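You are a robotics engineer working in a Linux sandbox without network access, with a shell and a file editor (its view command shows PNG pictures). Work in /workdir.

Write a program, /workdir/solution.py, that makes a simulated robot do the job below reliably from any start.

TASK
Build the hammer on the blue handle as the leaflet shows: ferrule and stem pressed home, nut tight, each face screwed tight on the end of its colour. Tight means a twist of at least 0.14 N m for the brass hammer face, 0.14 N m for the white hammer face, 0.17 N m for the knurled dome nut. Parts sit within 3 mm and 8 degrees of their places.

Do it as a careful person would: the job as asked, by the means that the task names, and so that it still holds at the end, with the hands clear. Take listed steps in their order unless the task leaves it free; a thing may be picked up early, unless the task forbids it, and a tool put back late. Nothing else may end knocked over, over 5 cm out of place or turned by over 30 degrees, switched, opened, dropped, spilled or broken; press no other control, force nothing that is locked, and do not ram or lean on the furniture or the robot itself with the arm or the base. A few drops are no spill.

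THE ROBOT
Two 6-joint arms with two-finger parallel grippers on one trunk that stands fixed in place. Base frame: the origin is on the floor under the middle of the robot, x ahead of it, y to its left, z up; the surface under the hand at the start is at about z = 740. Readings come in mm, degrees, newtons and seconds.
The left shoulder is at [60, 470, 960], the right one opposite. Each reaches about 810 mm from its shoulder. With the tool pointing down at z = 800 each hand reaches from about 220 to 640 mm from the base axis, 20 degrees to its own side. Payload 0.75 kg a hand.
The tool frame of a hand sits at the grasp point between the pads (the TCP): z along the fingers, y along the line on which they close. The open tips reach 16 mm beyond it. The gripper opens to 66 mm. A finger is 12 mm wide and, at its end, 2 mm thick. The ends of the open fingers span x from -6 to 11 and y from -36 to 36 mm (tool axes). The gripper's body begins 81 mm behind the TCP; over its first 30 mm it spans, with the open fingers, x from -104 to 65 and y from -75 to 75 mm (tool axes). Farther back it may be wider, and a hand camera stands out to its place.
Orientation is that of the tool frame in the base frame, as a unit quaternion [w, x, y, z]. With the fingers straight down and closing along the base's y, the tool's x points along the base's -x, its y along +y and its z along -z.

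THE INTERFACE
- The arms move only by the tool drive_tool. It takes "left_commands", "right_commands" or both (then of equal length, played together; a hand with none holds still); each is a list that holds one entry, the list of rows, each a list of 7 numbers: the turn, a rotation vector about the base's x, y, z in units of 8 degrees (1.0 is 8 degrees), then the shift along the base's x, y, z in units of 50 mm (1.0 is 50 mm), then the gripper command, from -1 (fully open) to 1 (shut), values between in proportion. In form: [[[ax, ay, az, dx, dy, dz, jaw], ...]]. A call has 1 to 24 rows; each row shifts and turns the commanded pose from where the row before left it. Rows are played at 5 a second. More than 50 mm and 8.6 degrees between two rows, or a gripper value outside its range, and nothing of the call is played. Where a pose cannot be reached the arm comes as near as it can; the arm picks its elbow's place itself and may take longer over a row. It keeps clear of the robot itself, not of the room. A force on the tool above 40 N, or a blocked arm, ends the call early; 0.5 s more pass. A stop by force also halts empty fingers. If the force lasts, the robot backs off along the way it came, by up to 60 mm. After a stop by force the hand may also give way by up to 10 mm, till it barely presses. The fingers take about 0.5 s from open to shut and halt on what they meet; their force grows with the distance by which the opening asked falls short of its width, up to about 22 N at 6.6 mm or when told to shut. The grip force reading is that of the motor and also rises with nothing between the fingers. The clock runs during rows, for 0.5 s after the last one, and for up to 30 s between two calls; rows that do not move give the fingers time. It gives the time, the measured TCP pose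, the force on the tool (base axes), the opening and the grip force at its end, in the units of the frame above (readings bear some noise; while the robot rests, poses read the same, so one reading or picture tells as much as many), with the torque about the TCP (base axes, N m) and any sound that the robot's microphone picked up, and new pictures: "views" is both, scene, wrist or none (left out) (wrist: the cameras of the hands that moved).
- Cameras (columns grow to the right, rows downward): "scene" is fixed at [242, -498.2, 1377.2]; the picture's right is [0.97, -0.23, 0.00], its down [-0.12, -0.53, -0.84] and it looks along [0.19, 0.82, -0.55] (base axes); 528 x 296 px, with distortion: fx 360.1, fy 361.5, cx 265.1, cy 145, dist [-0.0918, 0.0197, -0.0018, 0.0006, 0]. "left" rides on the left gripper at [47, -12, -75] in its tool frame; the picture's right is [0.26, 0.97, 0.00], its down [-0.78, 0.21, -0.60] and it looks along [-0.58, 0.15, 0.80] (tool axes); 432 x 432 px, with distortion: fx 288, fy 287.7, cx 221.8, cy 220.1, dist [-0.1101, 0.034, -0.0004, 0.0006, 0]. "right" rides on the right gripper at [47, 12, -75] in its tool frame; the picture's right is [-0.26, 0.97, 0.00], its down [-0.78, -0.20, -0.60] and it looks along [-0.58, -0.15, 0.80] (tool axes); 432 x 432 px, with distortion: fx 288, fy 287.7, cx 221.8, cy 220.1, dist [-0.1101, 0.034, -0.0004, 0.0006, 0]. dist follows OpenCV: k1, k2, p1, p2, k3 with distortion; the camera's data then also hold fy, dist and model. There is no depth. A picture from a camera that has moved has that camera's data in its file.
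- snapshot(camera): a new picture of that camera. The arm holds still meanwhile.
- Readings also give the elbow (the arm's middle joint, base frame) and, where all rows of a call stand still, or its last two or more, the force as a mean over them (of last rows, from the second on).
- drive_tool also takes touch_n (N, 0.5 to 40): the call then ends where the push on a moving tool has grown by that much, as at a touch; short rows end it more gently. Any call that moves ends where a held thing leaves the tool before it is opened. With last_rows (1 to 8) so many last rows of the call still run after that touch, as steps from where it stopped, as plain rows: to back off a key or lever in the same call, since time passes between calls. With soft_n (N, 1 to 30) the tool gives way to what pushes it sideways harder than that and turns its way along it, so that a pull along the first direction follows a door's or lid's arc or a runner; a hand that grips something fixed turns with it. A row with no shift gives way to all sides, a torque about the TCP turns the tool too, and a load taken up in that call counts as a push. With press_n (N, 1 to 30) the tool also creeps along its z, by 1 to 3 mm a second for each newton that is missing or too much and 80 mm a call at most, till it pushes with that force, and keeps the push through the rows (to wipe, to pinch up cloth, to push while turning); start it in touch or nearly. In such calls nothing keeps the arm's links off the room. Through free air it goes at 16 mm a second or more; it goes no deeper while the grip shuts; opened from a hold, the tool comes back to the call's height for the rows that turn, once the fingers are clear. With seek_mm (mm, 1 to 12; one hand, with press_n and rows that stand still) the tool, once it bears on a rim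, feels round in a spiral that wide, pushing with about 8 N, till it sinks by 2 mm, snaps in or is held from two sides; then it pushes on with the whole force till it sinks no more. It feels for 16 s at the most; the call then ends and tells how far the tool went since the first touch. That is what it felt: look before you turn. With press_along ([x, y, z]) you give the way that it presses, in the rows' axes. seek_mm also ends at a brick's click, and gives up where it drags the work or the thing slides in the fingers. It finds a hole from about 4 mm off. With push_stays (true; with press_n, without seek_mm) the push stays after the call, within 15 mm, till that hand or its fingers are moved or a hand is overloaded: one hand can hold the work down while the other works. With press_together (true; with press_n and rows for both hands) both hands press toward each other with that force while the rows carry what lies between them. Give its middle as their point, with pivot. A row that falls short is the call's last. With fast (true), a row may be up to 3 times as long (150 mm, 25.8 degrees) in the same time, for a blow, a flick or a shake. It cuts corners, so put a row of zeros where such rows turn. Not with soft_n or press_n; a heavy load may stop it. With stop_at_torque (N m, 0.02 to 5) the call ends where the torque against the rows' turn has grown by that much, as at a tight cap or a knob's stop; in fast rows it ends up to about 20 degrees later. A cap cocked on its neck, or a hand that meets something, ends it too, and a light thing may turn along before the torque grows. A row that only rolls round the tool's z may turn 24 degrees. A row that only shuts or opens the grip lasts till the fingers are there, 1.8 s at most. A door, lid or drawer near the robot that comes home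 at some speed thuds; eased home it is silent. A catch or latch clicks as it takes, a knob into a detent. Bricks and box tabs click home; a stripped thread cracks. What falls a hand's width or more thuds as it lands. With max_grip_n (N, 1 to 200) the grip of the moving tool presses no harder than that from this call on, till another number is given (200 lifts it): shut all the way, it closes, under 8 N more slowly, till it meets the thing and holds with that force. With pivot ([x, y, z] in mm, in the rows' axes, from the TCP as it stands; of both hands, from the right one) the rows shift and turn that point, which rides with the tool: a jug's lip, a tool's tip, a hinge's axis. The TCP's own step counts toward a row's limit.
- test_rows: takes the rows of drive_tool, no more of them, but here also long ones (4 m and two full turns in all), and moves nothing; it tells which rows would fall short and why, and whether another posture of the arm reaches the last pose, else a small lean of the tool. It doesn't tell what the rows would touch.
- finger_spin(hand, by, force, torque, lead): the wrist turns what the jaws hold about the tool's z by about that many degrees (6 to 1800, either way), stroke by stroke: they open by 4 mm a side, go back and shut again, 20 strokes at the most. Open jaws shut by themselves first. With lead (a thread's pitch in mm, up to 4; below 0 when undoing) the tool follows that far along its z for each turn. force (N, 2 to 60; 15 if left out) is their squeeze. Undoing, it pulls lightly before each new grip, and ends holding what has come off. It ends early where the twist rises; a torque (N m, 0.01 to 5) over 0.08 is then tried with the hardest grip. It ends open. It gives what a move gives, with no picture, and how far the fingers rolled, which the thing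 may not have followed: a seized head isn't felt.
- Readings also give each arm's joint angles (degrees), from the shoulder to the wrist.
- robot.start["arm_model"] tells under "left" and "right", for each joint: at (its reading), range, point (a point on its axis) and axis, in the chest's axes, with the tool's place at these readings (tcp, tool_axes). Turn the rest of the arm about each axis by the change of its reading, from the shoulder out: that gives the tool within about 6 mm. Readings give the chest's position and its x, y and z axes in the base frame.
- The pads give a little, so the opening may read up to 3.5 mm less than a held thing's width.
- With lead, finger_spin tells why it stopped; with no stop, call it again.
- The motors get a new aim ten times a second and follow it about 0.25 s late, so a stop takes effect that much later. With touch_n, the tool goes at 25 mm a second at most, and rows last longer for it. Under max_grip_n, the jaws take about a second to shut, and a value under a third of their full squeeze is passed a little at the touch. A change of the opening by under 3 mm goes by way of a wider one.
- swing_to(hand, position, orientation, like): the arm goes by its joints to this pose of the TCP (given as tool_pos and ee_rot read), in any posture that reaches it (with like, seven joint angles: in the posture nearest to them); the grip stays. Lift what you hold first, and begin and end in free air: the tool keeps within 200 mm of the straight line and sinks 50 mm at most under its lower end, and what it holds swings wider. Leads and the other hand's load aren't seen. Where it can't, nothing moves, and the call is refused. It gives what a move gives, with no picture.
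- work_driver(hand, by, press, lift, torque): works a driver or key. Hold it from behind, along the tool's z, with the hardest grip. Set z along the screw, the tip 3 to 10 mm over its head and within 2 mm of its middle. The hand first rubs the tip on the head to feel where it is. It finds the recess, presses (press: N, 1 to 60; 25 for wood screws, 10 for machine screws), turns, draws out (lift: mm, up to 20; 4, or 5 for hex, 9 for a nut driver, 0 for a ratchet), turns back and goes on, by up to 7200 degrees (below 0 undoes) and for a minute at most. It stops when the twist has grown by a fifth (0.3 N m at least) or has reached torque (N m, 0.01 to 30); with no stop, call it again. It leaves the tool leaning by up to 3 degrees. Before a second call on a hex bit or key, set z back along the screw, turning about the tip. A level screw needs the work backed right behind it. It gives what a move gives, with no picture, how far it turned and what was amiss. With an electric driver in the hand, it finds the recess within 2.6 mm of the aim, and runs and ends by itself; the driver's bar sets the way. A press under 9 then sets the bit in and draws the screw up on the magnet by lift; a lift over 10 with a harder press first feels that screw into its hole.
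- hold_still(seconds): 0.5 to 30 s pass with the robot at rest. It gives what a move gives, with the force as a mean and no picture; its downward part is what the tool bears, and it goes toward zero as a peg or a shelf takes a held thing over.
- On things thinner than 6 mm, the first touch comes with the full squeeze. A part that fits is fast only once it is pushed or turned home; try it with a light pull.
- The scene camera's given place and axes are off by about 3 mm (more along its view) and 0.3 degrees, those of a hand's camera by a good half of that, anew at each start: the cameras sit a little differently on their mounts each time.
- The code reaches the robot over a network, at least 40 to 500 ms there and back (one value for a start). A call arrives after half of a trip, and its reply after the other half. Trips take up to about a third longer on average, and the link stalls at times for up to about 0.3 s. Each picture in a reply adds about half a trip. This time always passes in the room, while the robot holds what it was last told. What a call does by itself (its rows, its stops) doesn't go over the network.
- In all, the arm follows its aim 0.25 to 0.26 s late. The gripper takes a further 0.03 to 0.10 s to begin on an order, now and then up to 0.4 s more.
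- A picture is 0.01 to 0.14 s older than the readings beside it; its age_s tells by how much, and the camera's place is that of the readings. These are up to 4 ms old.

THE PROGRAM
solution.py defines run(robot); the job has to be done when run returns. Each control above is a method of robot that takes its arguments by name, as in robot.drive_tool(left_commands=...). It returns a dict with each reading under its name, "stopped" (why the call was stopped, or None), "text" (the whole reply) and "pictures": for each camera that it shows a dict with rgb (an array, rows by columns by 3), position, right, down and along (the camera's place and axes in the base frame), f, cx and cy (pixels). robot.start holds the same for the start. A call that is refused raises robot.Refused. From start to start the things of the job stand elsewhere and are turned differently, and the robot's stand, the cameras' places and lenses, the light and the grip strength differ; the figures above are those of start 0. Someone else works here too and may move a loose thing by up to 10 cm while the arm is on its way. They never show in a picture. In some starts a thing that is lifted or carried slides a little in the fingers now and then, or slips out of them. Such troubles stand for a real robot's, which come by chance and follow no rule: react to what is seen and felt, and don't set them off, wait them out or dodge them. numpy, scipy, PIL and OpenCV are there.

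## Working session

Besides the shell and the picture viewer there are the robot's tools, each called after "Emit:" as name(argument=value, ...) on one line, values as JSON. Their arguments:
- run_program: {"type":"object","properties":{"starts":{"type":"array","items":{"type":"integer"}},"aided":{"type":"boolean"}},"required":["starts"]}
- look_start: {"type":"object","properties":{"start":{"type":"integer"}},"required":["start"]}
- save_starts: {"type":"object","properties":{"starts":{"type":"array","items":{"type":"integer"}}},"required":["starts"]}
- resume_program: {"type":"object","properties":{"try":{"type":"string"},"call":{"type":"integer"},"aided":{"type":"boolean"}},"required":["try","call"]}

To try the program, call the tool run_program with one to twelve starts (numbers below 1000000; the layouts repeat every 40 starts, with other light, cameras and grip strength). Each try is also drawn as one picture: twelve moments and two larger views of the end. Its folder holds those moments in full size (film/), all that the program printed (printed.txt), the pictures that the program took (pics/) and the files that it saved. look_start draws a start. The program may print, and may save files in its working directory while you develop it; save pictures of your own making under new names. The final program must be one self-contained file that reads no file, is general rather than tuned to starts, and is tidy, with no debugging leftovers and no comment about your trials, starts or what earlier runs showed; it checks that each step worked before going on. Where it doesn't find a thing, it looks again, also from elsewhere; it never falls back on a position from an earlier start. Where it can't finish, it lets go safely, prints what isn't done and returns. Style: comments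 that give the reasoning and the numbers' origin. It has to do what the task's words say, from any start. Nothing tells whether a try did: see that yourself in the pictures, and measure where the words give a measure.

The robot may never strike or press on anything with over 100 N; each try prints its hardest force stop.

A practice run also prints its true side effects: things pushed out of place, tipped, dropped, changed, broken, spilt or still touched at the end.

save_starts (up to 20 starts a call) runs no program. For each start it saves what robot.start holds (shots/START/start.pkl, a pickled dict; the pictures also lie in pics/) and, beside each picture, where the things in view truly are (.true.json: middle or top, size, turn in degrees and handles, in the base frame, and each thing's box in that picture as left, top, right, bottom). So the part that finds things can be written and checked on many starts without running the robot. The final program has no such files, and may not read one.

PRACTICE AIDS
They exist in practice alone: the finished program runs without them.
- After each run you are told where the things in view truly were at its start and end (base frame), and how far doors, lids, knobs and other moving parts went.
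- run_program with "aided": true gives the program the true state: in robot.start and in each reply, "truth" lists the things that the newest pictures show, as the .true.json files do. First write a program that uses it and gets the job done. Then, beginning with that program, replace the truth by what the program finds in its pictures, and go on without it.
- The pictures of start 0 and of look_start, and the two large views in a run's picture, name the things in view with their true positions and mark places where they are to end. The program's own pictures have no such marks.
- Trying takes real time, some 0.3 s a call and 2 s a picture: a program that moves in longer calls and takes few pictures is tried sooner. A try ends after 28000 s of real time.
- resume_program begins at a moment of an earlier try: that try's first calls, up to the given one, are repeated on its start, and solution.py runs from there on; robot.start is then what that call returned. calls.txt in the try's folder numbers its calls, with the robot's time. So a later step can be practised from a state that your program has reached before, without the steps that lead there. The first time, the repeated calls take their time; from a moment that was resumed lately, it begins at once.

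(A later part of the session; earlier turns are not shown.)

Emit:
run_program(starts=[1,8,10,15,16,18,25,28,29,36,39,24], aided=true)

```text
start 1: the program ran to its end; ended at 10 s after 4 calls; force stops 0; side effects: none; picture: runs/044_start1/film.png
truly, at the start (base frame, mm): copper neck sleeve middle [433.0, 133.0, 771.0], turned -164.0 degrees; black hammer head middle [527.0, -80.0, 775.0], turned 101.0 degrees; hammer ferrule middle [539.0, 293.0, 755.0], turned 21.0 degrees; steel hammer stem middle [378.0, 33.0, 806.0], turned 134.0 degrees; knurled dome nut middle [480.0, -188.0, 751.0], turned 31.0 degrees; brass hammer face middle [401.0, -143.0, 763.0], turned -129.0 degrees; white hammer face middle [363.0, -29.0, 763.0], turned 24.0 degrees; drilled hammer handle middle [485.0, 55.0, 833.0], turned -90.0 degrees; orange tin lid middle [400.0, -248.0, 747.0], turned -90.0 degrees; steel holding block middle [485.0, 55.0, 772.0], turned -90.0 degrees; hammer parts board middle [475.0, 55.0, 761.0], turned -90.0 degrees; orange tin lid middle [490.0, -248.0, 747.0], turned -90.0 degrees; small wax tin middle [400.0, -335.0, 758.0], turned -90.0 degrees; small wax tin middle [490.0, -335.0, 758.0], turned -90.0 degrees; polish bottle middle [400.0, -415.0, 783.0], turned -90.0 degrees; polish bottle middle [490.0, -415.0, 783.0], turned -90.0 degrees
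truly, at the end (base frame, mm): copper neck sleeve middle [433.0, 133.0, 771.0], turned -164.0 degrees; black hammer head middle [527.0, -80.0, 775.0], turned 101.0 degrees; hammer ferrule middle [539.0, 293.0, 755.0], turned 21.0 degrees; steel hammer stem middle [378.0, 33.0, 806.0], turned 134.0 degrees; knurled dome nut middle [480.0, -188.0, 751.0], turned 31.0 degrees; brass hammer face middle [401.0, -143.0, 763.0], turned -129.0 degrees; white hammer face middle [363.0, -29.0, 763.0], turned 24.0 degrees; polish bottle middle [490.0, -415.0, 783.0], turned -90.0 degrees; polish bottle middle [400.0, -415.0, 783.0], turned -90.0 degrees; small wax tin middle [490.0, -335.0, 758.0], turned -90.0 degrees; small wax tin middle [400.0, -335.0, 758.0], turned -90.0 degrees; yellow duster middle [443.0, 487.0, 761.0], its own corners [[488.0, 379.0, 741.0], [482.0, 458.0, 741.0], [391.0, 576.0, 743.0], [441.0, 396.0, 750.0]], 19% lying open; orange tin lid middle [490.0, -248.0, 747.0], turned -90.0 degrees; brown polish stand middle [590.0, -356.0, 755.0], turned -90.0 degrees; orange tin lid middle [400.0, -248.0, 747.0], turned -90.0 degrees; pink cloth middle [686.0, 434.0, 764.0], its own corners [[691.0, 541.0, 741.0], [680.0, 447.0, 741.0], [624.0, 396.0, 782.0], [670.0, 500.0, 751.0]], 23% lying open
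ValueError: The truth value of an array with more than one element is ambiguous. Use a.any() or a.all()
calls 5 real 6 cpu 2

start 8: the program ran to its end; ended at 9 s after 4 calls; force stops 0; side effects: none; picture: runs/044_start8/film.png
truly, at the start (base frame, mm): copper neck sleeve middle [523.0, 238.0, 771.0], turned -115.0 degrees; black hammer head middle [477.0, -30.0, 775.0], turned 109.0 degrees; hammer ferrule middle [344.0, 366.0, 747.0], turned 106.0 degrees; steel hammer stem middle [318.0, 114.0, 806.0], turned -125.0 degrees; knurled dome nut middle [330.0, 57.0, 763.0], turned -41.0 degrees; brass hammer face middle [525.0, 189.0, 763.0], turned -133.0 degrees; white hammer face middle [460.0, -174.0, 755.0], turned 133.0 degrees; drilled hammer handle middle [435.0, 105.0, 833.0], turned -90.0 degrees; orange tin lid middle [350.0, -198.0, 747.0], turned -90.0 degrees; orange tin lid middle [429.0, -197.0, 747.0], turned -98.0 degrees; steel holding block middle [435.0, 105.0, 772.0], turned -90.0 degrees; hammer parts board middle [425.0, 105.0, 761.0], turned -90.0 degrees; small wax tin middle [350.0, -285.0, 758.0], turned -90.0 degrees; small wax tin middle [440.0, -285.0, 758.0], turned -90.0 degrees; polish bottle middle [350.0, -365.0, 783.0], turned -90.0 degrees; polish bottle middle [440.0, -365.0, 783.0], turned -90.0 degrees
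truly, at the end (base frame, mm): copper neck sleeve middle [523.0, 238.0, 771.0], turned -115.0 degrees; black hammer head middle [477.0, -30.0, 775.0], turned 109.0 degrees; hammer ferrule middle [344.0, 366.0, 747.0], turned 106.0 degrees; steel hammer stem middle [318.0, 114.0, 806.0], turned -125.0 degrees; knurled dome nut middle [330.0, 57.0, 763.0], turned -41.0 degrees; brass hammer face middle [525.0, 189.0, 763.0], turned -133.0 degrees; white hammer face middle [460.0, -174.0, 755.0], turned 133.0 degrees; polish bottle middle [440.0, -365.0, 783.0], turned -90.0 degrees; polish bottle middle [350.0, -365.0, 783.0], turned -90.0 degrees; small wax tin middle [440.0, -285.0, 758.0], turned -90.0 degrees; brown polish stand middle [540.0, -306.0, 755.0], turned -90.0 degrees; small wax tin middle [350.0, -285.0, 758.0], turned -90.0 degrees; drilled hammer handle middle [435.0, 105.0, 833.0], turned -90.0 degrees; yellow duster middle [392.0, 537.0, 761.0], its own corners [[438.0, 429.0, 741.0], [432.0, 508.0, 741.0], [341.0, 626.0, 743.0], [391.0, 446.0, 750.0]], 19% lying open; orange tin lid middle [429.0, -197.0, 747.0], turned -98.0 degrees; pink cloth middle [636.0, 484.0, 764.0], its own corners [[641.0, 591.0, 741.0], [630.0, 498.0, 741.0], [573.0, 446.0, 782.0], [619.0, 551.0, 751.0]], 23% lying open
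ValueError: The truth value of an array with more than one element is ambiguous. Use a.any() or a.all()
calls 5 real 6 cpu 2

start 10: the program ran to its end; ended at 9 s after 4 calls; force stops 0; side effects: none; picture: runs/044_start10/film.png
truly, at the start (base frame, mm): copper neck sleeve middle [524.0, 283.0, 771.0], turned -104.0 degrees; black hammer head middle [477.0, 20.0, 775.0], turned 111.0 degrees; hammer ferrule middle [313.0, 245.0, 760.0], turned -117.0 degrees; steel hammer stem middle [508.0, 182.0, 806.0], turned 15.0 degrees; knurled dome nut middle [392.0, -20.0, 763.0], turned 148.0 degrees; brass hammer face middle [414.0, 29.0, 763.0], turned 141.0 degrees; white hammer face middle [385.0, -102.0, 755.0], turned -177.0 degrees; drilled hammer handle middle [435.0, 155.0, 833.0], turned -90.0 degrees; orange tin lid middle [350.0, -148.0, 747.0], turned -90.0 degrees; steel holding block middle [435.0, 155.0, 772.0], turned -90.0 degrees; orange tin lid middle [440.0, -148.0, 747.0], turned -90.0 degrees; small wax tin middle [350.0, -235.0, 758.0], turned -90.0 degrees; hammer parts board middle [425.0, 155.0, 761.0], turned -90.0 degrees; small wax tin middle [440.0, -235.0, 758.0], turned -90.0 degrees; polish bottle middle [350.0, -315.0, 783.0], turned -90.0 degrees; polish bottle middle [440.0, -315.0, 783.0], turned -90.0 degrees
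truly, at the end (base frame, mm): copper neck sleeve middle [524.0, 283.0, 771.0], turned -104.0 degrees; black hammer head middle [477.0, 20.0, 775.0], turned 111.0 degrees; hammer ferrule middle [313.0, 245.0, 760.0], turned -117.0 degrees; steel hammer stem middle [508.0, 182.0, 806.0], turned 15.0 degrees; knurled dome nut middle [392.0, -20.0, 763.0], turned 148.0 degrees; brass hammer face middle [414.0, 29.0, 763.0], turned 141.0 degrees; polish bottle middle [440.0, -315.0, 783.0], turned -90.0 degrees; polish bottle middle [350.0, -315.0, 783.0], turned -90.0 degrees; drilled hammer handle middle [435.0, 155.0, 833.0], turned -90.0 degrees; small wax tin middle [440.0, -235.0, 758.0], turned -90.0 degrees; brown polish stand middle [540.0, -256.0, 755.0], turned -90.0 degrees; small wax tin middle [350.0, -235.0, 758.0], turned -90.0 degrees; steel holding block middle [435.0, 155.0, 772.0], turned -90.0 degrees; hammer parts board middle [425.0, 155.0, 761.0], turned -90.0 degrees; yellow duster middle [393.0, 587.0, 761.0], its own corners [[438.0, 479.0, 741.0], [432.0, 558.0, 741.0], [341.0, 676.0, 743.0], [391.0, 496.0, 750.0]], 19% lying open; hammer leaflet middle [682.0, 156.0, 875.0], turned -91.0 degrees
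ValueError: The truth value of an array with more than one element is ambiguous. Use a.any() or a.all()
calls 5 real 6 cpu 2

start 15: the program ran to its end; ended at 10 s after 4 calls; force stops 0; side effects: none; picture: runs/044_start15/film.png
truly, at the start (base frame, mm): copper neck sleeve middle [356.0, -131.0, 771.0], turned -81.0 degrees; black hammer head middle [527.0, -80.0, 775.0], turned 105.0 degrees; hammer ferrule middle [453.0, 249.0, 760.0], turned -77.0 degrees; steel hammer stem middle [488.0, 138.0, 806.0], turned -17.0 degrees; knurled dome nut middle [407.0, 172.0, 763.0], turned -125.0 degrees; brass hammer face middle [505.0, -212.0, 754.0], turned -27.0 degrees; white hammer face middle [512.0, -153.0, 763.0], turned 1.0 degrees; drilled hammer handle middle [485.0, 55.0, 833.0], turned -90.0 degrees; orange tin lid middle [400.0, -248.0, 747.0], turned -90.0 degrees; steel holding block middle [485.0, 55.0, 772.0], turned -90.0 degrees; hammer parts board middle [475.0, 55.0, 761.0], turned -90.0 degrees; orange tin lid middle [474.0, -251.0, 747.0], turned -95.0 degrees; small wax tin middle [400.0, -335.0, 758.0], turned -90.0 degrees; small wax tin middle [490.0, -335.0, 758.0], turned -90.0 degrees; polish bottle middle [400.0, -415.0, 783.0], turned -90.0 degrees
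truly, at the end (base frame, mm): copper neck sleeve middle [356.0, -131.0, 771.0], turned -81.0 degrees; black hammer head middle [527.0, -80.0, 775.0], turned 105.0 degrees; hammer ferrule middle [453.0, 249.0, 760.0], turned -77.0 degrees; steel hammer stem middle [488.0, 138.0, 806.0], turned -17.0 degrees; knurled dome nut middle [407.0, 172.0, 763.0], turned -125.0 degrees; brass hammer face middle [505.0, -212.0, 754.0], turned -27.0 degrees; white hammer face middle [512.0, -153.0, 763.0], turned 1.0 degrees; polish bottle middle [490.0, -415.0, 783.0], turned -90.0 degrees; polish bottle middle [400.0, -415.0, 783.0], turned -90.0 degrees; small wax tin middle [490.0, -335.0, 758.0], turned -90.0 degrees; small wax tin middle [400.0, -335.0, 758.0], turned -90.0 degrees; yellow duster middle [443.0, 487.0, 761.0], its own corners [[488.0, 379.0, 741.0], [482.0, 458.0, 741.0], [391.0, 576.0, 743.0], [441.0, 396.0, 750.0]], 19% lying open; orange tin lid middle [474.0, -251.0, 747.0], turned -95.0 degrees; brown polish stand middle [590.0, -356.0, 755.0], turned -90.0 degrees; orange tin lid middle [400.0, -248.0, 747.0], turned -90.0 degrees; pink cloth middle [686.0, 434.0, 764.0], its own corners [[691.0, 541.0, 741.0], [680.0, 447.0, 741.0], [624.0, 396.0, 782.0], [670.0, 500.0, 751.0]], 23% lying open
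ValueError: The truth value of an array with more than one element is ambiguous. Use a.any() or a.all()
calls 5 real 7 cpu 2

start 16: the program ran to its end; ended at 9 s after 4 calls; force stops 0; side effects: none; picture: runs/044_start16/film.png
truly, at the start (base frame, mm): copper neck sleeve middle [389.0, 20.0, 771.0], turned -71.0 degrees; black hammer head middle [527.0, -80.0, 775.0], turned 106.0 degrees; hammer ferrule middle [365.0, 223.0, 760.0], turned -17.0 degrees; steel hammer stem middle [572.0, 136.0, 806.0], turned 95.0 degrees; knurled dome nut middle [413.0, -202.0, 749.0], turned 86.0 degrees; brass hammer face middle [372.0, 140.0, 763.0], turned -106.0 degrees; white hammer face middle [564.0, -209.0, 749.0], turned 131.0 degrees; drilled hammer handle middle [485.0, 55.0, 833.0], turned -90.0 degrees; steel holding block middle [485.0, 55.0, 772.0], turned -90.0 degrees; hammer parts board middle [475.0, 55.0, 761.0], turned -90.0 degrees; orange tin lid middle [368.0, -244.0, 747.0], turned -94.0 degrees; hammer leaflet middle [723.0, 45.0, 875.0], turned -91.0 degrees; small wax tin middle [400.0, -335.0, 758.0], turned -90.0 degrees; orange tin lid middle [490.0, -248.0, 747.0], turned -90.0 degrees
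truly, at the end (base frame, mm): copper neck sleeve middle [389.0, 20.0, 771.0], turned -71.0 degrees; black hammer head middle [527.0, -80.0, 775.0], turned 106.0 degrees; hammer ferrule middle [365.0, 223.0, 760.0], turned -17.0 degrees; steel hammer stem middle [572.0, 136.0, 806.0], turned 95.0 degrees; knurled dome nut middle [413.0, -202.0, 749.0], turned 86.0 degrees; brass hammer face middle [372.0, 140.0, 763.0], turned -106.0 degrees; white hammer face middle [564.0, -209.0, 749.0], turned 131.0 degrees; polish bottle middle [490.0, -415.0, 783.0], turned -90.0 degrees; polish bottle middle [400.0, -415.0, 783.0], turned -90.0 degrees; small wax tin middle [490.0, -335.0, 758.0], turned -90.0 degrees; small wax tin middle [400.0, -335.0, 758.0], turned -90.0 degrees; yellow duster middle [442.0, 487.0, 761.0], its own corners [[488.0, 379.0, 741.0], [482.0, 458.0, 741.0], [391.0, 576.0, 743.0], [441.0, 396.0, 750.0]], 19% lying open; orange tin lid middle [490.0, -248.0, 747.0], turned -90.0 degrees; brown polish stand middle [590.0, -356.0, 755.0], turned -90.0 degrees; orange tin lid middle [368.0, -244.0, 747.0], turned -94.0 degrees; pink cloth middle [686.0, 434.0, 764.0], its own corners [[691.0, 541.0, 741.0], [680.0, 448.0, 741.0], [623.0, 396.0, 782.0], [669.0, 501.0, 751.0]], 23% lying open
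ValueError: The truth value of an array with more than one element is ambiguous. Use a.any() or a.all()
calls 5 real 6 cpu 2

start 18: the program ran to its end; ended at 9 s after 4 calls; force stops 0; side effects: none; picture: runs/044_start18/film.png
truly, at the start (base frame, mm): copper neck sleeve middle [517.0, -134.0, 771.0], turned -91.0 degrees; black hammer head middle [477.0, -80.0, 775.0], turned 106.0 degrees; hammer ferrule middle [362.0, 306.0, 748.0], turned -78.0 degrees; steel hammer stem middle [601.0, 63.0, 777.0], turned -112.0 degrees; knurled dome nut middle [310.0, 58.0, 763.0], turned -165.0 degrees; brass hammer face middle [386.0, -28.0, 763.0], turned -9.0 degrees; white hammer face middle [345.0, -155.0, 763.0], turned -4.0 degrees; drilled hammer handle middle [435.0, 55.0, 833.0], turned -90.0 degrees; steel holding block middle [435.0, 55.0, 772.0], turned -90.0 degrees; hammer parts board middle [425.0, 55.0, 761.0], turned -90.0 degrees; orange t-shirt middle [505.0, -694.0, 752.0], its own corners (two of the hem, then the upper outer ends) [[311.0, -691.0, 745.0], [307.0, -704.0, 765.0], [459.0, -776.0, 759.0], [454.0, -614.0, 759.0]], the middle of its top edge [615.0, -708.0, 759.0], 37% lying open; polish bottle middle [350.0, -415.0, 783.0], turned -90.0 degrees; polish bottle middle [440.0, -415.0, 783.0], turned -90.0 degrees; yellow duster middle [393.0, 487.0, 761.0], its own corners [[438.0, 379.0, 741.0], [432.0, 458.0, 741.0], [341.0, 576.0, 743.0], [391.0, 396.0, 750.0]], 19% lying open; hammer leaflet middle [708.0, 74.0, 875.0], turned -90.0 degrees
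truly, at the end (base frame, mm): copper neck sleeve middle [517.0, -134.0, 771.0], turned -91.0 degrees; black hammer head middle [477.0, -80.0, 775.0], turned 106.0 degrees; hammer ferrule middle [362.0, 306.0, 748.0], turned -78.0 degrees; steel hammer stem middle [601.0, 63.0, 777.0], turned -112.0 degrees; knurled dome nut middle [310.0, 58.0, 763.0], turned -165.0 degrees; brass hammer face middle [386.0, -28.0, 763.0], turned -9.0 degrees; white hammer face middle [345.0, -155.0, 763.0], turned -4.0 degrees; polish bottle middle [440.0, -415.0, 783.0], turned -90.0 degrees; polish bottle middle [350.0, -415.0, 783.0], turned -90.0 degrees; small wax tin middle [440.0, -335.0, 758.0], turned -90.0 degrees; brown polish stand middle [540.0, -356.0, 755.0], turned -90.0 degrees; small wax tin middle [350.0, -335.0, 758.0], turned -90.0 degrees; yellow duster middle [393.0, 487.0, 761.0], its own corners [[438.0, 379.0, 741.0], [432.0, 458.0, 741.0], [341.0, 576.0, 743.0], [391.0, 396.0, 750.0]], 19% lying open; orange tin lid middle [440.0, -248.0, 747.0], turned -90.0 degrees; orange tin lid middle [350.0, -248.0, 747.0], turned -90.0 degrees; pink cloth middle [636.0, 434.0, 764.0], its own corners [[641.0, 541.0, 741.0], [630.0, 447.0, 741.0], [574.0, 396.0, 782.0], [620.0, 500.0, 751.0]], 23% lying open
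ValueError: The truth value of an array with more than one element is ambiguous. Use a.any() or a.all()
calls 5 real 7 cpu 1

start 25: the program ran to its end; ended at 9 s after 4 calls; force stops 0; side effects: none; picture: runs/044_start25/film.png
truly, at the start (base frame, mm): copper neck sleeve middle [441.0, -162.0, 771.0], turned 3.0 degrees; black hammer head middle [527.0, -80.0, 775.0], turned 101.0 degrees; hammer ferrule middle [483.0, 320.0, 746.0], turned 14.0 degrees; steel hammer stem middle [401.0, 43.0, 806.0], turned -4.0 degrees; knurled dome nut middle [313.0, 124.0, 749.0], turned -101.0 degrees; brass hammer face middle [382.0, -70.0, 763.0], turned -112.0 degrees; white hammer face middle [354.0, -19.0, 763.0], turned -84.0 degrees; drilled hammer handle middle [485.0, 55.0, 833.0], turned -90.0 degrees; orange tin lid middle [400.0, -248.0, 747.0], turned -90.0 degrees; steel holding block middle [485.0, 55.0, 772.0], turned -90.0 degrees; orange tin lid middle [490.0, -248.0, 747.0], turned -90.0 degrees; hammer parts board middle [475.0, 55.0, 761.0], turned -90.0 degrees; small wax tin middle [400.0, -335.0, 758.0], turned -90.0 degrees; yellow duster middle [442.0, 487.0, 761.0], its own corners [[488.0, 379.0, 741.0], [482.0, 458.0, 741.0], [391.0, 576.0, 743.0], [441.0, 396.0, 750.0]], 19% lying open; small wax tin middle [490.0, -335.0, 758.0], turned -90.0 degrees; polish bottle middle [400.0, -415.0, 783.0], turned -90.0 degrees
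truly, at the end (base frame, mm): copper neck sleeve middle [441.0, -162.0, 771.0], turned 3.0 degrees; black hammer head middle [527.0, -80.0, 775.0], turned 101.0 degrees; hammer ferrule middle [483.0, 320.0, 746.0], turned 14.0 degrees; steel hammer stem middle [401.0, 43.0, 806.0], turned -4.0 degrees; knurled dome nut middle [313.0, 124.0, 749.0], turned -101.0 degrees; brass hammer face middle [382.0, -70.0, 763.0], turned -112.0 degrees; white hammer face middle [354.0, -19.0, 763.0], turned -84.0 degrees; polish bottle middle [490.0, -415.0, 783.0], turned -90.0 degrees; small wax tin middle [490.0, -335.0, 758.0], turned -90.0 degrees; yellow duster middle [442.0, 487.0, 761.0], its own corners [[488.0, 379.0, 741.0], [482.0, 458.0, 741.0], [391.0, 576.0, 743.0], [441.0, 396.0, 750.0]], 19% lying open; orange tin lid middle [490.0, -248.0, 747.0], turned -90.0 degrees; brown polish stand middle [590.0, -356.0, 755.0], turned -90.0 degrees; orange tin lid middle [400.0, -248.0, 747.0], turned -90.0 degrees; pink cloth middle [686.0, 434.0, 764.0], its own corners [[691.0, 541.0, 741.0], [680.0, 448.0, 741.0], [623.0, 396.0, 782.0], [669.0, 501.0, 751.0]], 23% lying open; drilled hammer handle middle [485.0, 55.0, 833.0], turned -90.0 degrees; steel holding block middle [485.0, 55.0, 772.0], turned -90.0 degrees
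ValueError: The truth value of an array with more than one element is ambiguous. Use a.any() or a.all()
calls 5 real 7 cpu 2

start 28: the program ran to its end; ended at 9 s after 4 calls; force stops 0; side effects: none; picture: runs/044_start28/film.png
truly, at the start (base frame, mm): copper neck sleeve middle [472.0, 228.0, 771.0], turned -105.0 degrees; black hammer head middle [527.0, -30.0, 775.0], turned 109.0 degrees; hammer ferrule middle [315.0, 154.0, 746.0], turned 44.0 degrees; steel hammer stem middle [451.0, 383.0, 792.0], turned 94.0 degrees; knurled dome nut middle [337.0, -92.0, 756.0], turned 74.0 degrees; brass hammer face middle [507.0, -93.0, 763.0], turned 113.0 degrees; white hammer face middle [409.0, -174.0, 749.0], turned 33.0 degrees; drilled hammer handle middle [485.0, 105.0, 833.0], turned -90.0 degrees; steel holding block middle [485.0, 105.0, 772.0], turned -90.0 degrees; orange tin lid middle [387.0, -208.0, 747.0], turned -87.0 degrees; hammer parts board middle [475.0, 105.0, 761.0], turned -90.0 degrees; small wax tin middle [400.0, -285.0, 758.0], turned -90.0 degrees; orange tin lid middle [490.0, -198.0, 747.0], turned -90.0 degrees; polish bottle middle [400.0, -365.0, 783.0], turned -90.0 degrees; small wax tin middle [490.0, -285.0, 758.0], turned -90.0 degrees
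truly, at the end (base frame, mm): copper neck sleeve middle [472.0, 228.0, 771.0], turned -105.0 degrees; black hammer head middle [527.0, -30.0, 775.0], turned 109.0 degrees; hammer ferrule middle [315.0, 154.0, 746.0], turned 44.0 degrees; steel hammer stem middle [451.0, 383.0, 792.0], turned 94.0 degrees; knurled dome nut middle [337.0, -92.0, 756.0], turned 74.0 degrees; brass hammer face middle [507.0, -93.0, 763.0], turned 113.0 degrees; white hammer face middle [409.0, -174.0, 749.0], turned 33.0 degrees; polish bottle middle [490.0, -365.0, 783.0], turned -90.0 degrees; small wax tin middle [490.0, -285.0, 758.0], turned -90.0 degrees; small wax tin middle [400.0, -285.0, 758.0], turned -90.0 degrees; brown polish stand middle [590.0, -306.0, 755.0], turned -90.0 degrees; drilled hammer handle middle [485.0, 105.0, 833.0], turned -90.0 degrees; yellow duster middle [442.0, 537.0, 761.0], its own corners [[488.0, 429.0, 741.0], [482.0, 508.0, 741.0], [391.0, 626.0, 743.0], [441.0, 446.0, 750.0]], 19% lying open; orange tin lid middle [490.0, -198.0, 747.0], turned -90.0 degrees; orange tin lid middle [387.0, -208.0, 747.0], turned -87.0 degrees; steel holding block middle [485.0, 105.0, 772.0], turned -90.0 degrees
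ValueError: The truth value of an array with more than one element is ambiguous. Use a.any() or a.all()
calls 5 real 8 cpu 2

start 29: the program ran to its end; ended at 10 s after 4 calls; force stops 0; side effects: none; picture: runs/044_start29/film.png
truly, at the start (base frame, mm): copper neck sleeve middle [561.0, -14.0, 759.0], turned 171.0 degrees; black hammer head middle [477.0, -30.0, 775.0], turned 110.0 degrees; hammer ferrule middle [416.0, 356.0, 748.0], turned -178.0 degrees; steel hammer stem middle [495.0, 212.0, 806.0], turned 32.0 degrees; knurled dome nut middle [374.0, -74.0, 763.0], turned -122.0 degrees; brass hammer face middle [418.0, -180.0, 756.0], turned 70.0 degrees; white hammer face middle [315.0, 153.0, 763.0], turned 52.0 degrees; drilled hammer handle middle [435.0, 105.0, 833.0], turned -90.0 degrees; orange tin lid middle [350.0, -198.0, 747.0], turned -90.0 degrees; steel holding block middle [435.0, 105.0, 772.0], turned -90.0 degrees; hammer parts board middle [425.0, 105.0, 761.0], turned -90.0 degrees; orange tin lid middle [447.0, -203.0, 747.0], turned -92.0 degrees; small wax tin middle [350.0, -285.0, 758.0], turned -90.0 degrees; small wax tin middle [440.0, -285.0, 758.0], turned -90.0 degrees; polish bottle middle [350.0, -365.0, 783.0], turned -90.0 degrees
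truly, at the end (base frame, mm): copper neck sleeve middle [561.0, -14.0, 759.0], turned 171.0 degrees; black hammer head middle [477.0, -30.0, 775.0], turned 110.0 degrees; hammer ferrule middle [416.0, 356.0, 748.0], turned -178.0 degrees; steel hammer stem middle [495.0, 212.0, 806.0], turned 32.0 degrees; knurled dome nut middle [374.0, -74.0, 763.0], turned -122.0 degrees; brass hammer face middle [418.0, -180.0, 756.0], turned 70.0 degrees; white hammer face middle [315.0, 153.0, 763.0], turned 52.0 degrees; polish bottle middle [440.0, -365.0, 783.0], turned -90.0 degrees; polish bottle middle [350.0, -365.0, 783.0], turned -90.0 degrees; small wax tin middle [440.0, -285.0, 758.0], turned -90.0 degrees; brown polish stand middle [540.0, -306.0, 755.0], turned -90.0 degrees; small wax tin middle [350.0, -285.0, 758.0], turned -90.0 degrees; drilled hammer handle middle [435.0, 105.0, 833.0], turned -90.0 degrees; yellow duster middle [392.0, 537.0, 761.0], its own corners [[438.0, 429.0, 741.0], [432.0, 508.0, 741.0], [341.0, 626.0, 743.0], [391.0, 446.0, 750.0]], 19% lying open; orange tin lid middle [447.0, -203.0, 747.0], turned -92.0 degrees; pink cloth middle [636.0, 484.0, 764.0], its own corners [[641.0, 591.0, 741.0], [630.0, 498.0, 741.0], [573.0, 446.0, 782.0], [619.0, 551.0, 751.0]], 23% lying open
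ValueError: The truth value of an array with more than one element is ambiguous. Use a.any() or a.all()
calls 5 real 7 cpu 2

start 36: the program ran to its end; ended at 9 s after 4 calls; force stops 0; side effects: none; picture: runs/044_start36/film.png
truly, at the start (base frame, mm): copper neck sleeve middle [344.0, -41.0, 771.0], turned -52.0 degrees; black hammer head middle [477.0, -30.0, 775.0], turned 108.0 degrees; hammer ferrule middle [432.0, 232.0, 760.0], turned 96.0 degrees; steel hammer stem middle [445.0, 329.0, 806.0], turned 164.0 degrees; knurled dome nut middle [287.0, 46.0, 756.0], turned 162.0 degrees; brass hammer face middle [513.0, -157.0, 750.0], turned -98.0 degrees; white hammer face middle [431.0, -189.0, 763.0], turned 113.0 degrees; drilled hammer handle middle [435.0, 105.0, 833.0], turned -90.0 degrees; orange tin lid middle [350.0, -198.0, 747.0], turned -90.0 degrees; steel holding block middle [435.0, 105.0, 772.0], turned -90.0 degrees; orange tin lid middle [428.0, -206.0, 747.0], turned -92.0 degrees; small wax tin middle [350.0, -285.0, 758.0], turned -90.0 degrees; hammer parts board middle [425.0, 105.0, 761.0], turned -90.0 degrees; small wax tin middle [440.0, -285.0, 758.0], turned -90.0 degrees; polish bottle middle [350.0, -365.0, 783.0], turned -90.0 degrees; polish bottle middle [440.0, -365.0, 783.0], turned -90.0 degrees
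truly, at the end (base frame, mm): copper neck sleeve middle [344.0, -41.0, 771.0], turned -52.0 degrees; black hammer head middle [477.0, -30.0, 775.0], turned 108.0 degrees; hammer ferrule middle [432.0, 232.0, 760.0], turned 96.0 degrees; steel hammer stem middle [445.0, 329.0, 806.0], turned 164.0 degrees; knurled dome nut middle [287.0, 46.0, 756.0], turned 162.0 degrees; brass hammer face middle [513.0, -157.0, 750.0], turned -98.0 degrees; white hammer face middle [431.0, -189.0, 763.0], turned 113.0 degrees; polish bottle middle [440.0, -365.0, 783.0], turned -90.0 degrees; brown polish stand middle [540.0, -306.0, 755.0], turned -90.0 degrees; drilled hammer handle middle [435.0, 105.0, 833.0], turned -90.0 degrees; orange tin lid middle [428.0, -206.0, 747.0], turned -92.0 degrees; yellow duster middle [392.0, 537.0, 761.0], its own corners [[438.0, 429.0, 741.0], [432.0, 508.0, 741.0], [341.0, 626.0, 743.0], [391.0, 446.0, 750.0]], 19% lying open; pink cloth middle [636.0, 484.0, 764.0], its own corners [[641.0, 591.0, 741.0], [630.0, 498.0, 741.0], [573.0, 446.0, 782.0], [619.0, 551.0, 751.0]], 23% lying open; orange tin lid middle [350.0, -198.0, 747.0], turned -90.0 degrees; steel holding block middle [435.0, 105.0, 772.0], turned -90.0 degrees; hammer parts board middle [425.0, 105.0, 761.0], turned -90.0 degrees
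ValueError: The truth value of an array with more than one element is ambiguous. Use a.any() or a.all()
calls 5 real 7 cpu 2

start 39: the program ran to its end; ended at 8 s after 4 calls; force stops 0; side effects: none; picture: runs/044_start39/film.png
truly, at the start (base frame, mm): copper neck sleeve middle [463.0, 297.0, 771.0], turned 35.0 degrees; black hammer head middle [527.0, -30.0, 775.0], turned 104.0 degrees; hammer ferrule middle [479.0, 236.0, 760.0], turned 175.0 degrees; steel hammer stem middle [385.0, 133.0, 806.0], turned -47.0 degrees; knurled dome nut middle [424.0, 20.0, 763.0], turned 163.0 degrees; brass hammer face middle [356.0, -175.0, 755.0], turned -121.0 degrees; white hammer face middle [358.0, -52.0, 763.0], turned 10.0 degrees; drilled hammer handle middle [485.0, 105.0, 833.0], turned -90.0 degrees; steel holding block middle [485.0, 105.0, 772.0], turned -90.0 degrees; orange tin lid middle [383.0, -203.0, 747.0], turned -71.0 degrees; hammer parts board middle [475.0, 105.0, 761.0], turned -90.0 degrees; yellow duster middle [443.0, 537.0, 761.0], its own corners [[488.0, 429.0, 741.0], [482.0, 508.0, 741.0], [391.0, 626.0, 743.0], [441.0, 446.0, 750.0]], 19% lying open; orange tin lid middle [490.0, -198.0, 747.0], turned -90.0 degrees; small wax tin middle [400.0, -285.0, 758.0], turned -90.0 degrees; small wax tin middle [490.0, -285.0, 758.0], turned -90.0 degrees; polish bottle middle [400.0, -365.0, 783.0], turned -90.0 degrees
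truly, at the end (base frame, mm): copper neck sleeve middle [463.0, 297.0, 771.0], turned 35.0 degrees; black hammer head middle [527.0, -30.0, 775.0], turned 104.0 degrees; hammer ferrule middle [479.0, 236.0, 760.0], turned 175.0 degrees; steel hammer stem middle [385.0, 133.0, 806.0], turned -47.0 degrees; knurled dome nut middle [424.0, 20.0, 763.0], turned 163.0 degrees; brass hammer face middle [356.0, -175.0, 755.0], turned -121.0 degrees; white hammer face middle [358.0, -52.0, 763.0], turned 10.0 degrees; polish bottle middle [490.0, -365.0, 783.0], turned -90.0 degrees; polish bottle middle [400.0, -365.0, 783.0], turned -90.0 degrees; small wax tin middle [490.0, -285.0, 758.0], turned -90.0 degrees; small wax tin middle [400.0, -285.0, 758.0], turned -90.0 degrees; drilled hammer handle middle [485.0, 105.0, 833.0], turned -90.0 degrees; yellow duster middle [443.0, 537.0, 761.0], its own corners [[488.0, 429.0, 741.0], [482.0, 508.0, 741.0], [391.0, 626.0, 743.0], [441.0, 446.0, 750.0]], 19% lying open; brown polish stand middle [590.0, -306.0, 755.0], turned -90.0 degrees; orange tin lid middle [490.0, -198.0, 747.0], turned -90.0 degrees; orange tin lid middle [383.0, -203.0, 747.0], turned -71.0 degrees
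ValueError: The truth value of an array with more than one element is ambiguous. Use a.any() or a.all()
calls 5 real 7 cpu 2

start 24: the program ran to its end; ended at 8 s after 4 calls; force stops 0; side effects: none; picture: runs/044_start24/film.png
truly, at the start (base frame, mm): copper neck sleeve middle [220.0, 262.0, 752.0], turned -108.0 degrees; black hammer head middle [427.0, -80.0, 775.0], turned 111.0 degrees; hammer ferrule middle [475.0, 5.0, 760.0], turned -180.0 degrees; steel hammer stem middle [388.0, 232.0, 806.0], turned 111.0 degrees; knurled dome nut middle [300.0, 89.0, 763.0], turned 72.0 degrees; brass hammer face middle [440.0, 174.0, 763.0], turned 172.0 degrees; white hammer face middle [258.0, 12.0, 763.0], turned 140.0 degrees; drilled hammer handle middle [385.0, 55.0, 833.0], turned -90.0 degrees; steel holding block middle [385.0, 55.0, 772.0], turned -90.0 degrees; hammer parts board middle [375.0, 55.0, 761.0], turned -90.0 degrees; orange tin lid middle [390.0, -248.0, 747.0], turned -90.0 degrees; orange tin lid middle [300.0, -248.0, 747.0], turned -90.0 degrees; hammer leaflet middle [628.0, 65.0, 875.0], turned -90.0 degrees; small wax tin middle [390.0, -335.0, 758.0], turned -90.0 degrees; small wax tin middle [300.0, -335.0, 758.0], turned -90.0 degrees; yellow duster middle [343.0, 487.0, 761.0], its own corners [[388.0, 379.0, 741.0], [382.0, 458.0, 741.0], [291.0, 576.0, 743.0], [341.0, 396.0, 750.0]], 19% lying open
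truly, at the end (base frame, mm): copper neck sleeve middle [220.0, 262.0, 752.0], turned -108.0 degrees; black hammer head middle [427.0, -80.0, 775.0], turned 111.0 degrees; hammer ferrule middle [475.0, 5.0, 760.0], turned -180.0 degrees; steel hammer stem middle [388.0, 232.0, 806.0], turned 111.0 degrees; knurled dome nut middle [300.0, 89.0, 763.0], turned 72.0 degrees; brass hammer face middle [440.0, 174.0, 763.0], turned 172.0 degrees; white hammer face middle [258.0, 12.0, 763.0], turned 140.0 degrees; polish bottle middle [390.0, -415.0, 783.0], turned -90.0 degrees; small wax tin middle [390.0, -335.0, 758.0], turned -90.0 degrees; brown polish stand middle [490.0, -356.0, 755.0], turned -90.0 degrees; polish bottle middle [300.0, -415.0, 783.0], turned -90.0 degrees; pink cloth middle [586.0, 434.0, 764.0], its own corners [[591.0, 541.0, 741.0], [580.0, 447.0, 741.0], [524.0, 396.0, 782.0], [570.0, 500.0, 751.0]], 23% lying open; orange tin lid middle [390.0, -248.0, 747.0], turned -90.0 degrees; yellow duster middle [343.0, 487.0, 761.0], its own corners [[388.0, 379.0, 741.0], [382.0, 458.0, 741.0], [291.0, 576.0, 743.0], [341.0, 396.0, 750.0]], 19% lying open; small wax tin middle [300.0, -335.0, 758.0], turned -90.0 degrees; orange tin lid middle [300.0, -248.0, 747.0], turned -90.0 degrees
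ValueError: The truth value of an array with more than one element is ambiguous. Use a.any() or a.all()
calls 5 real 6 cpu 2
```

```bash
cd /workdir && ls && wc -l src/*.py dev/*.py
```

```text
build.py
dev
mont.py
pics
runs
shots
show.sh
solution.py
sq.py
src
start0
t.py
v
   151 src/a_geometry.py
   258 src/b_shapes.py
   228 src/c_vision.py
    84 src/d_linkage.py
   339 src/e_arm.py
    82 src/f_parts.py
    55 src/g_cell.py
    84 src/h_finding.py
   183 src/i_handling.py
    85 src/j_mounting.py
   182 src/k_screwing.py
    35 dev/ba.py
    24 dev/e1.py
    42 dev/e2.py
    13 dev/e3.py
     4 dev/ed.py
    40 dev/em.py
    29 dev/fake.py
    30 dev/fing.py
    86 dev/harness.py
    12 dev/jt.py
    80 dev/kin.py
    35 dev/ld.py
  1751 dev/lib.py
    12 dev/plantest.py
   108 dev/scene.py
    19 dev/t.py
    30 dev/t2.py
    24 dev/tight.py
    45 dev/vis.py
    53 dev/x1.py
    10 dev/x10.py
    14 dev/x11.py
     8 dev/x12.py
    13 dev/x13.py
    14 dev/x14.py
    20 dev/x15.py
     4 dev/x16.py
    18 dev/x2.py
    16 dev/x3.py
    14 dev/x4.py
    16 dev/x5.py
    14 dev/x6.py
     6 dev/x7.py
    27 dev/x8.py
    28 dev/x9.py
    47 dev/xc.py
     8 dev/xs.py
  4480 total
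```

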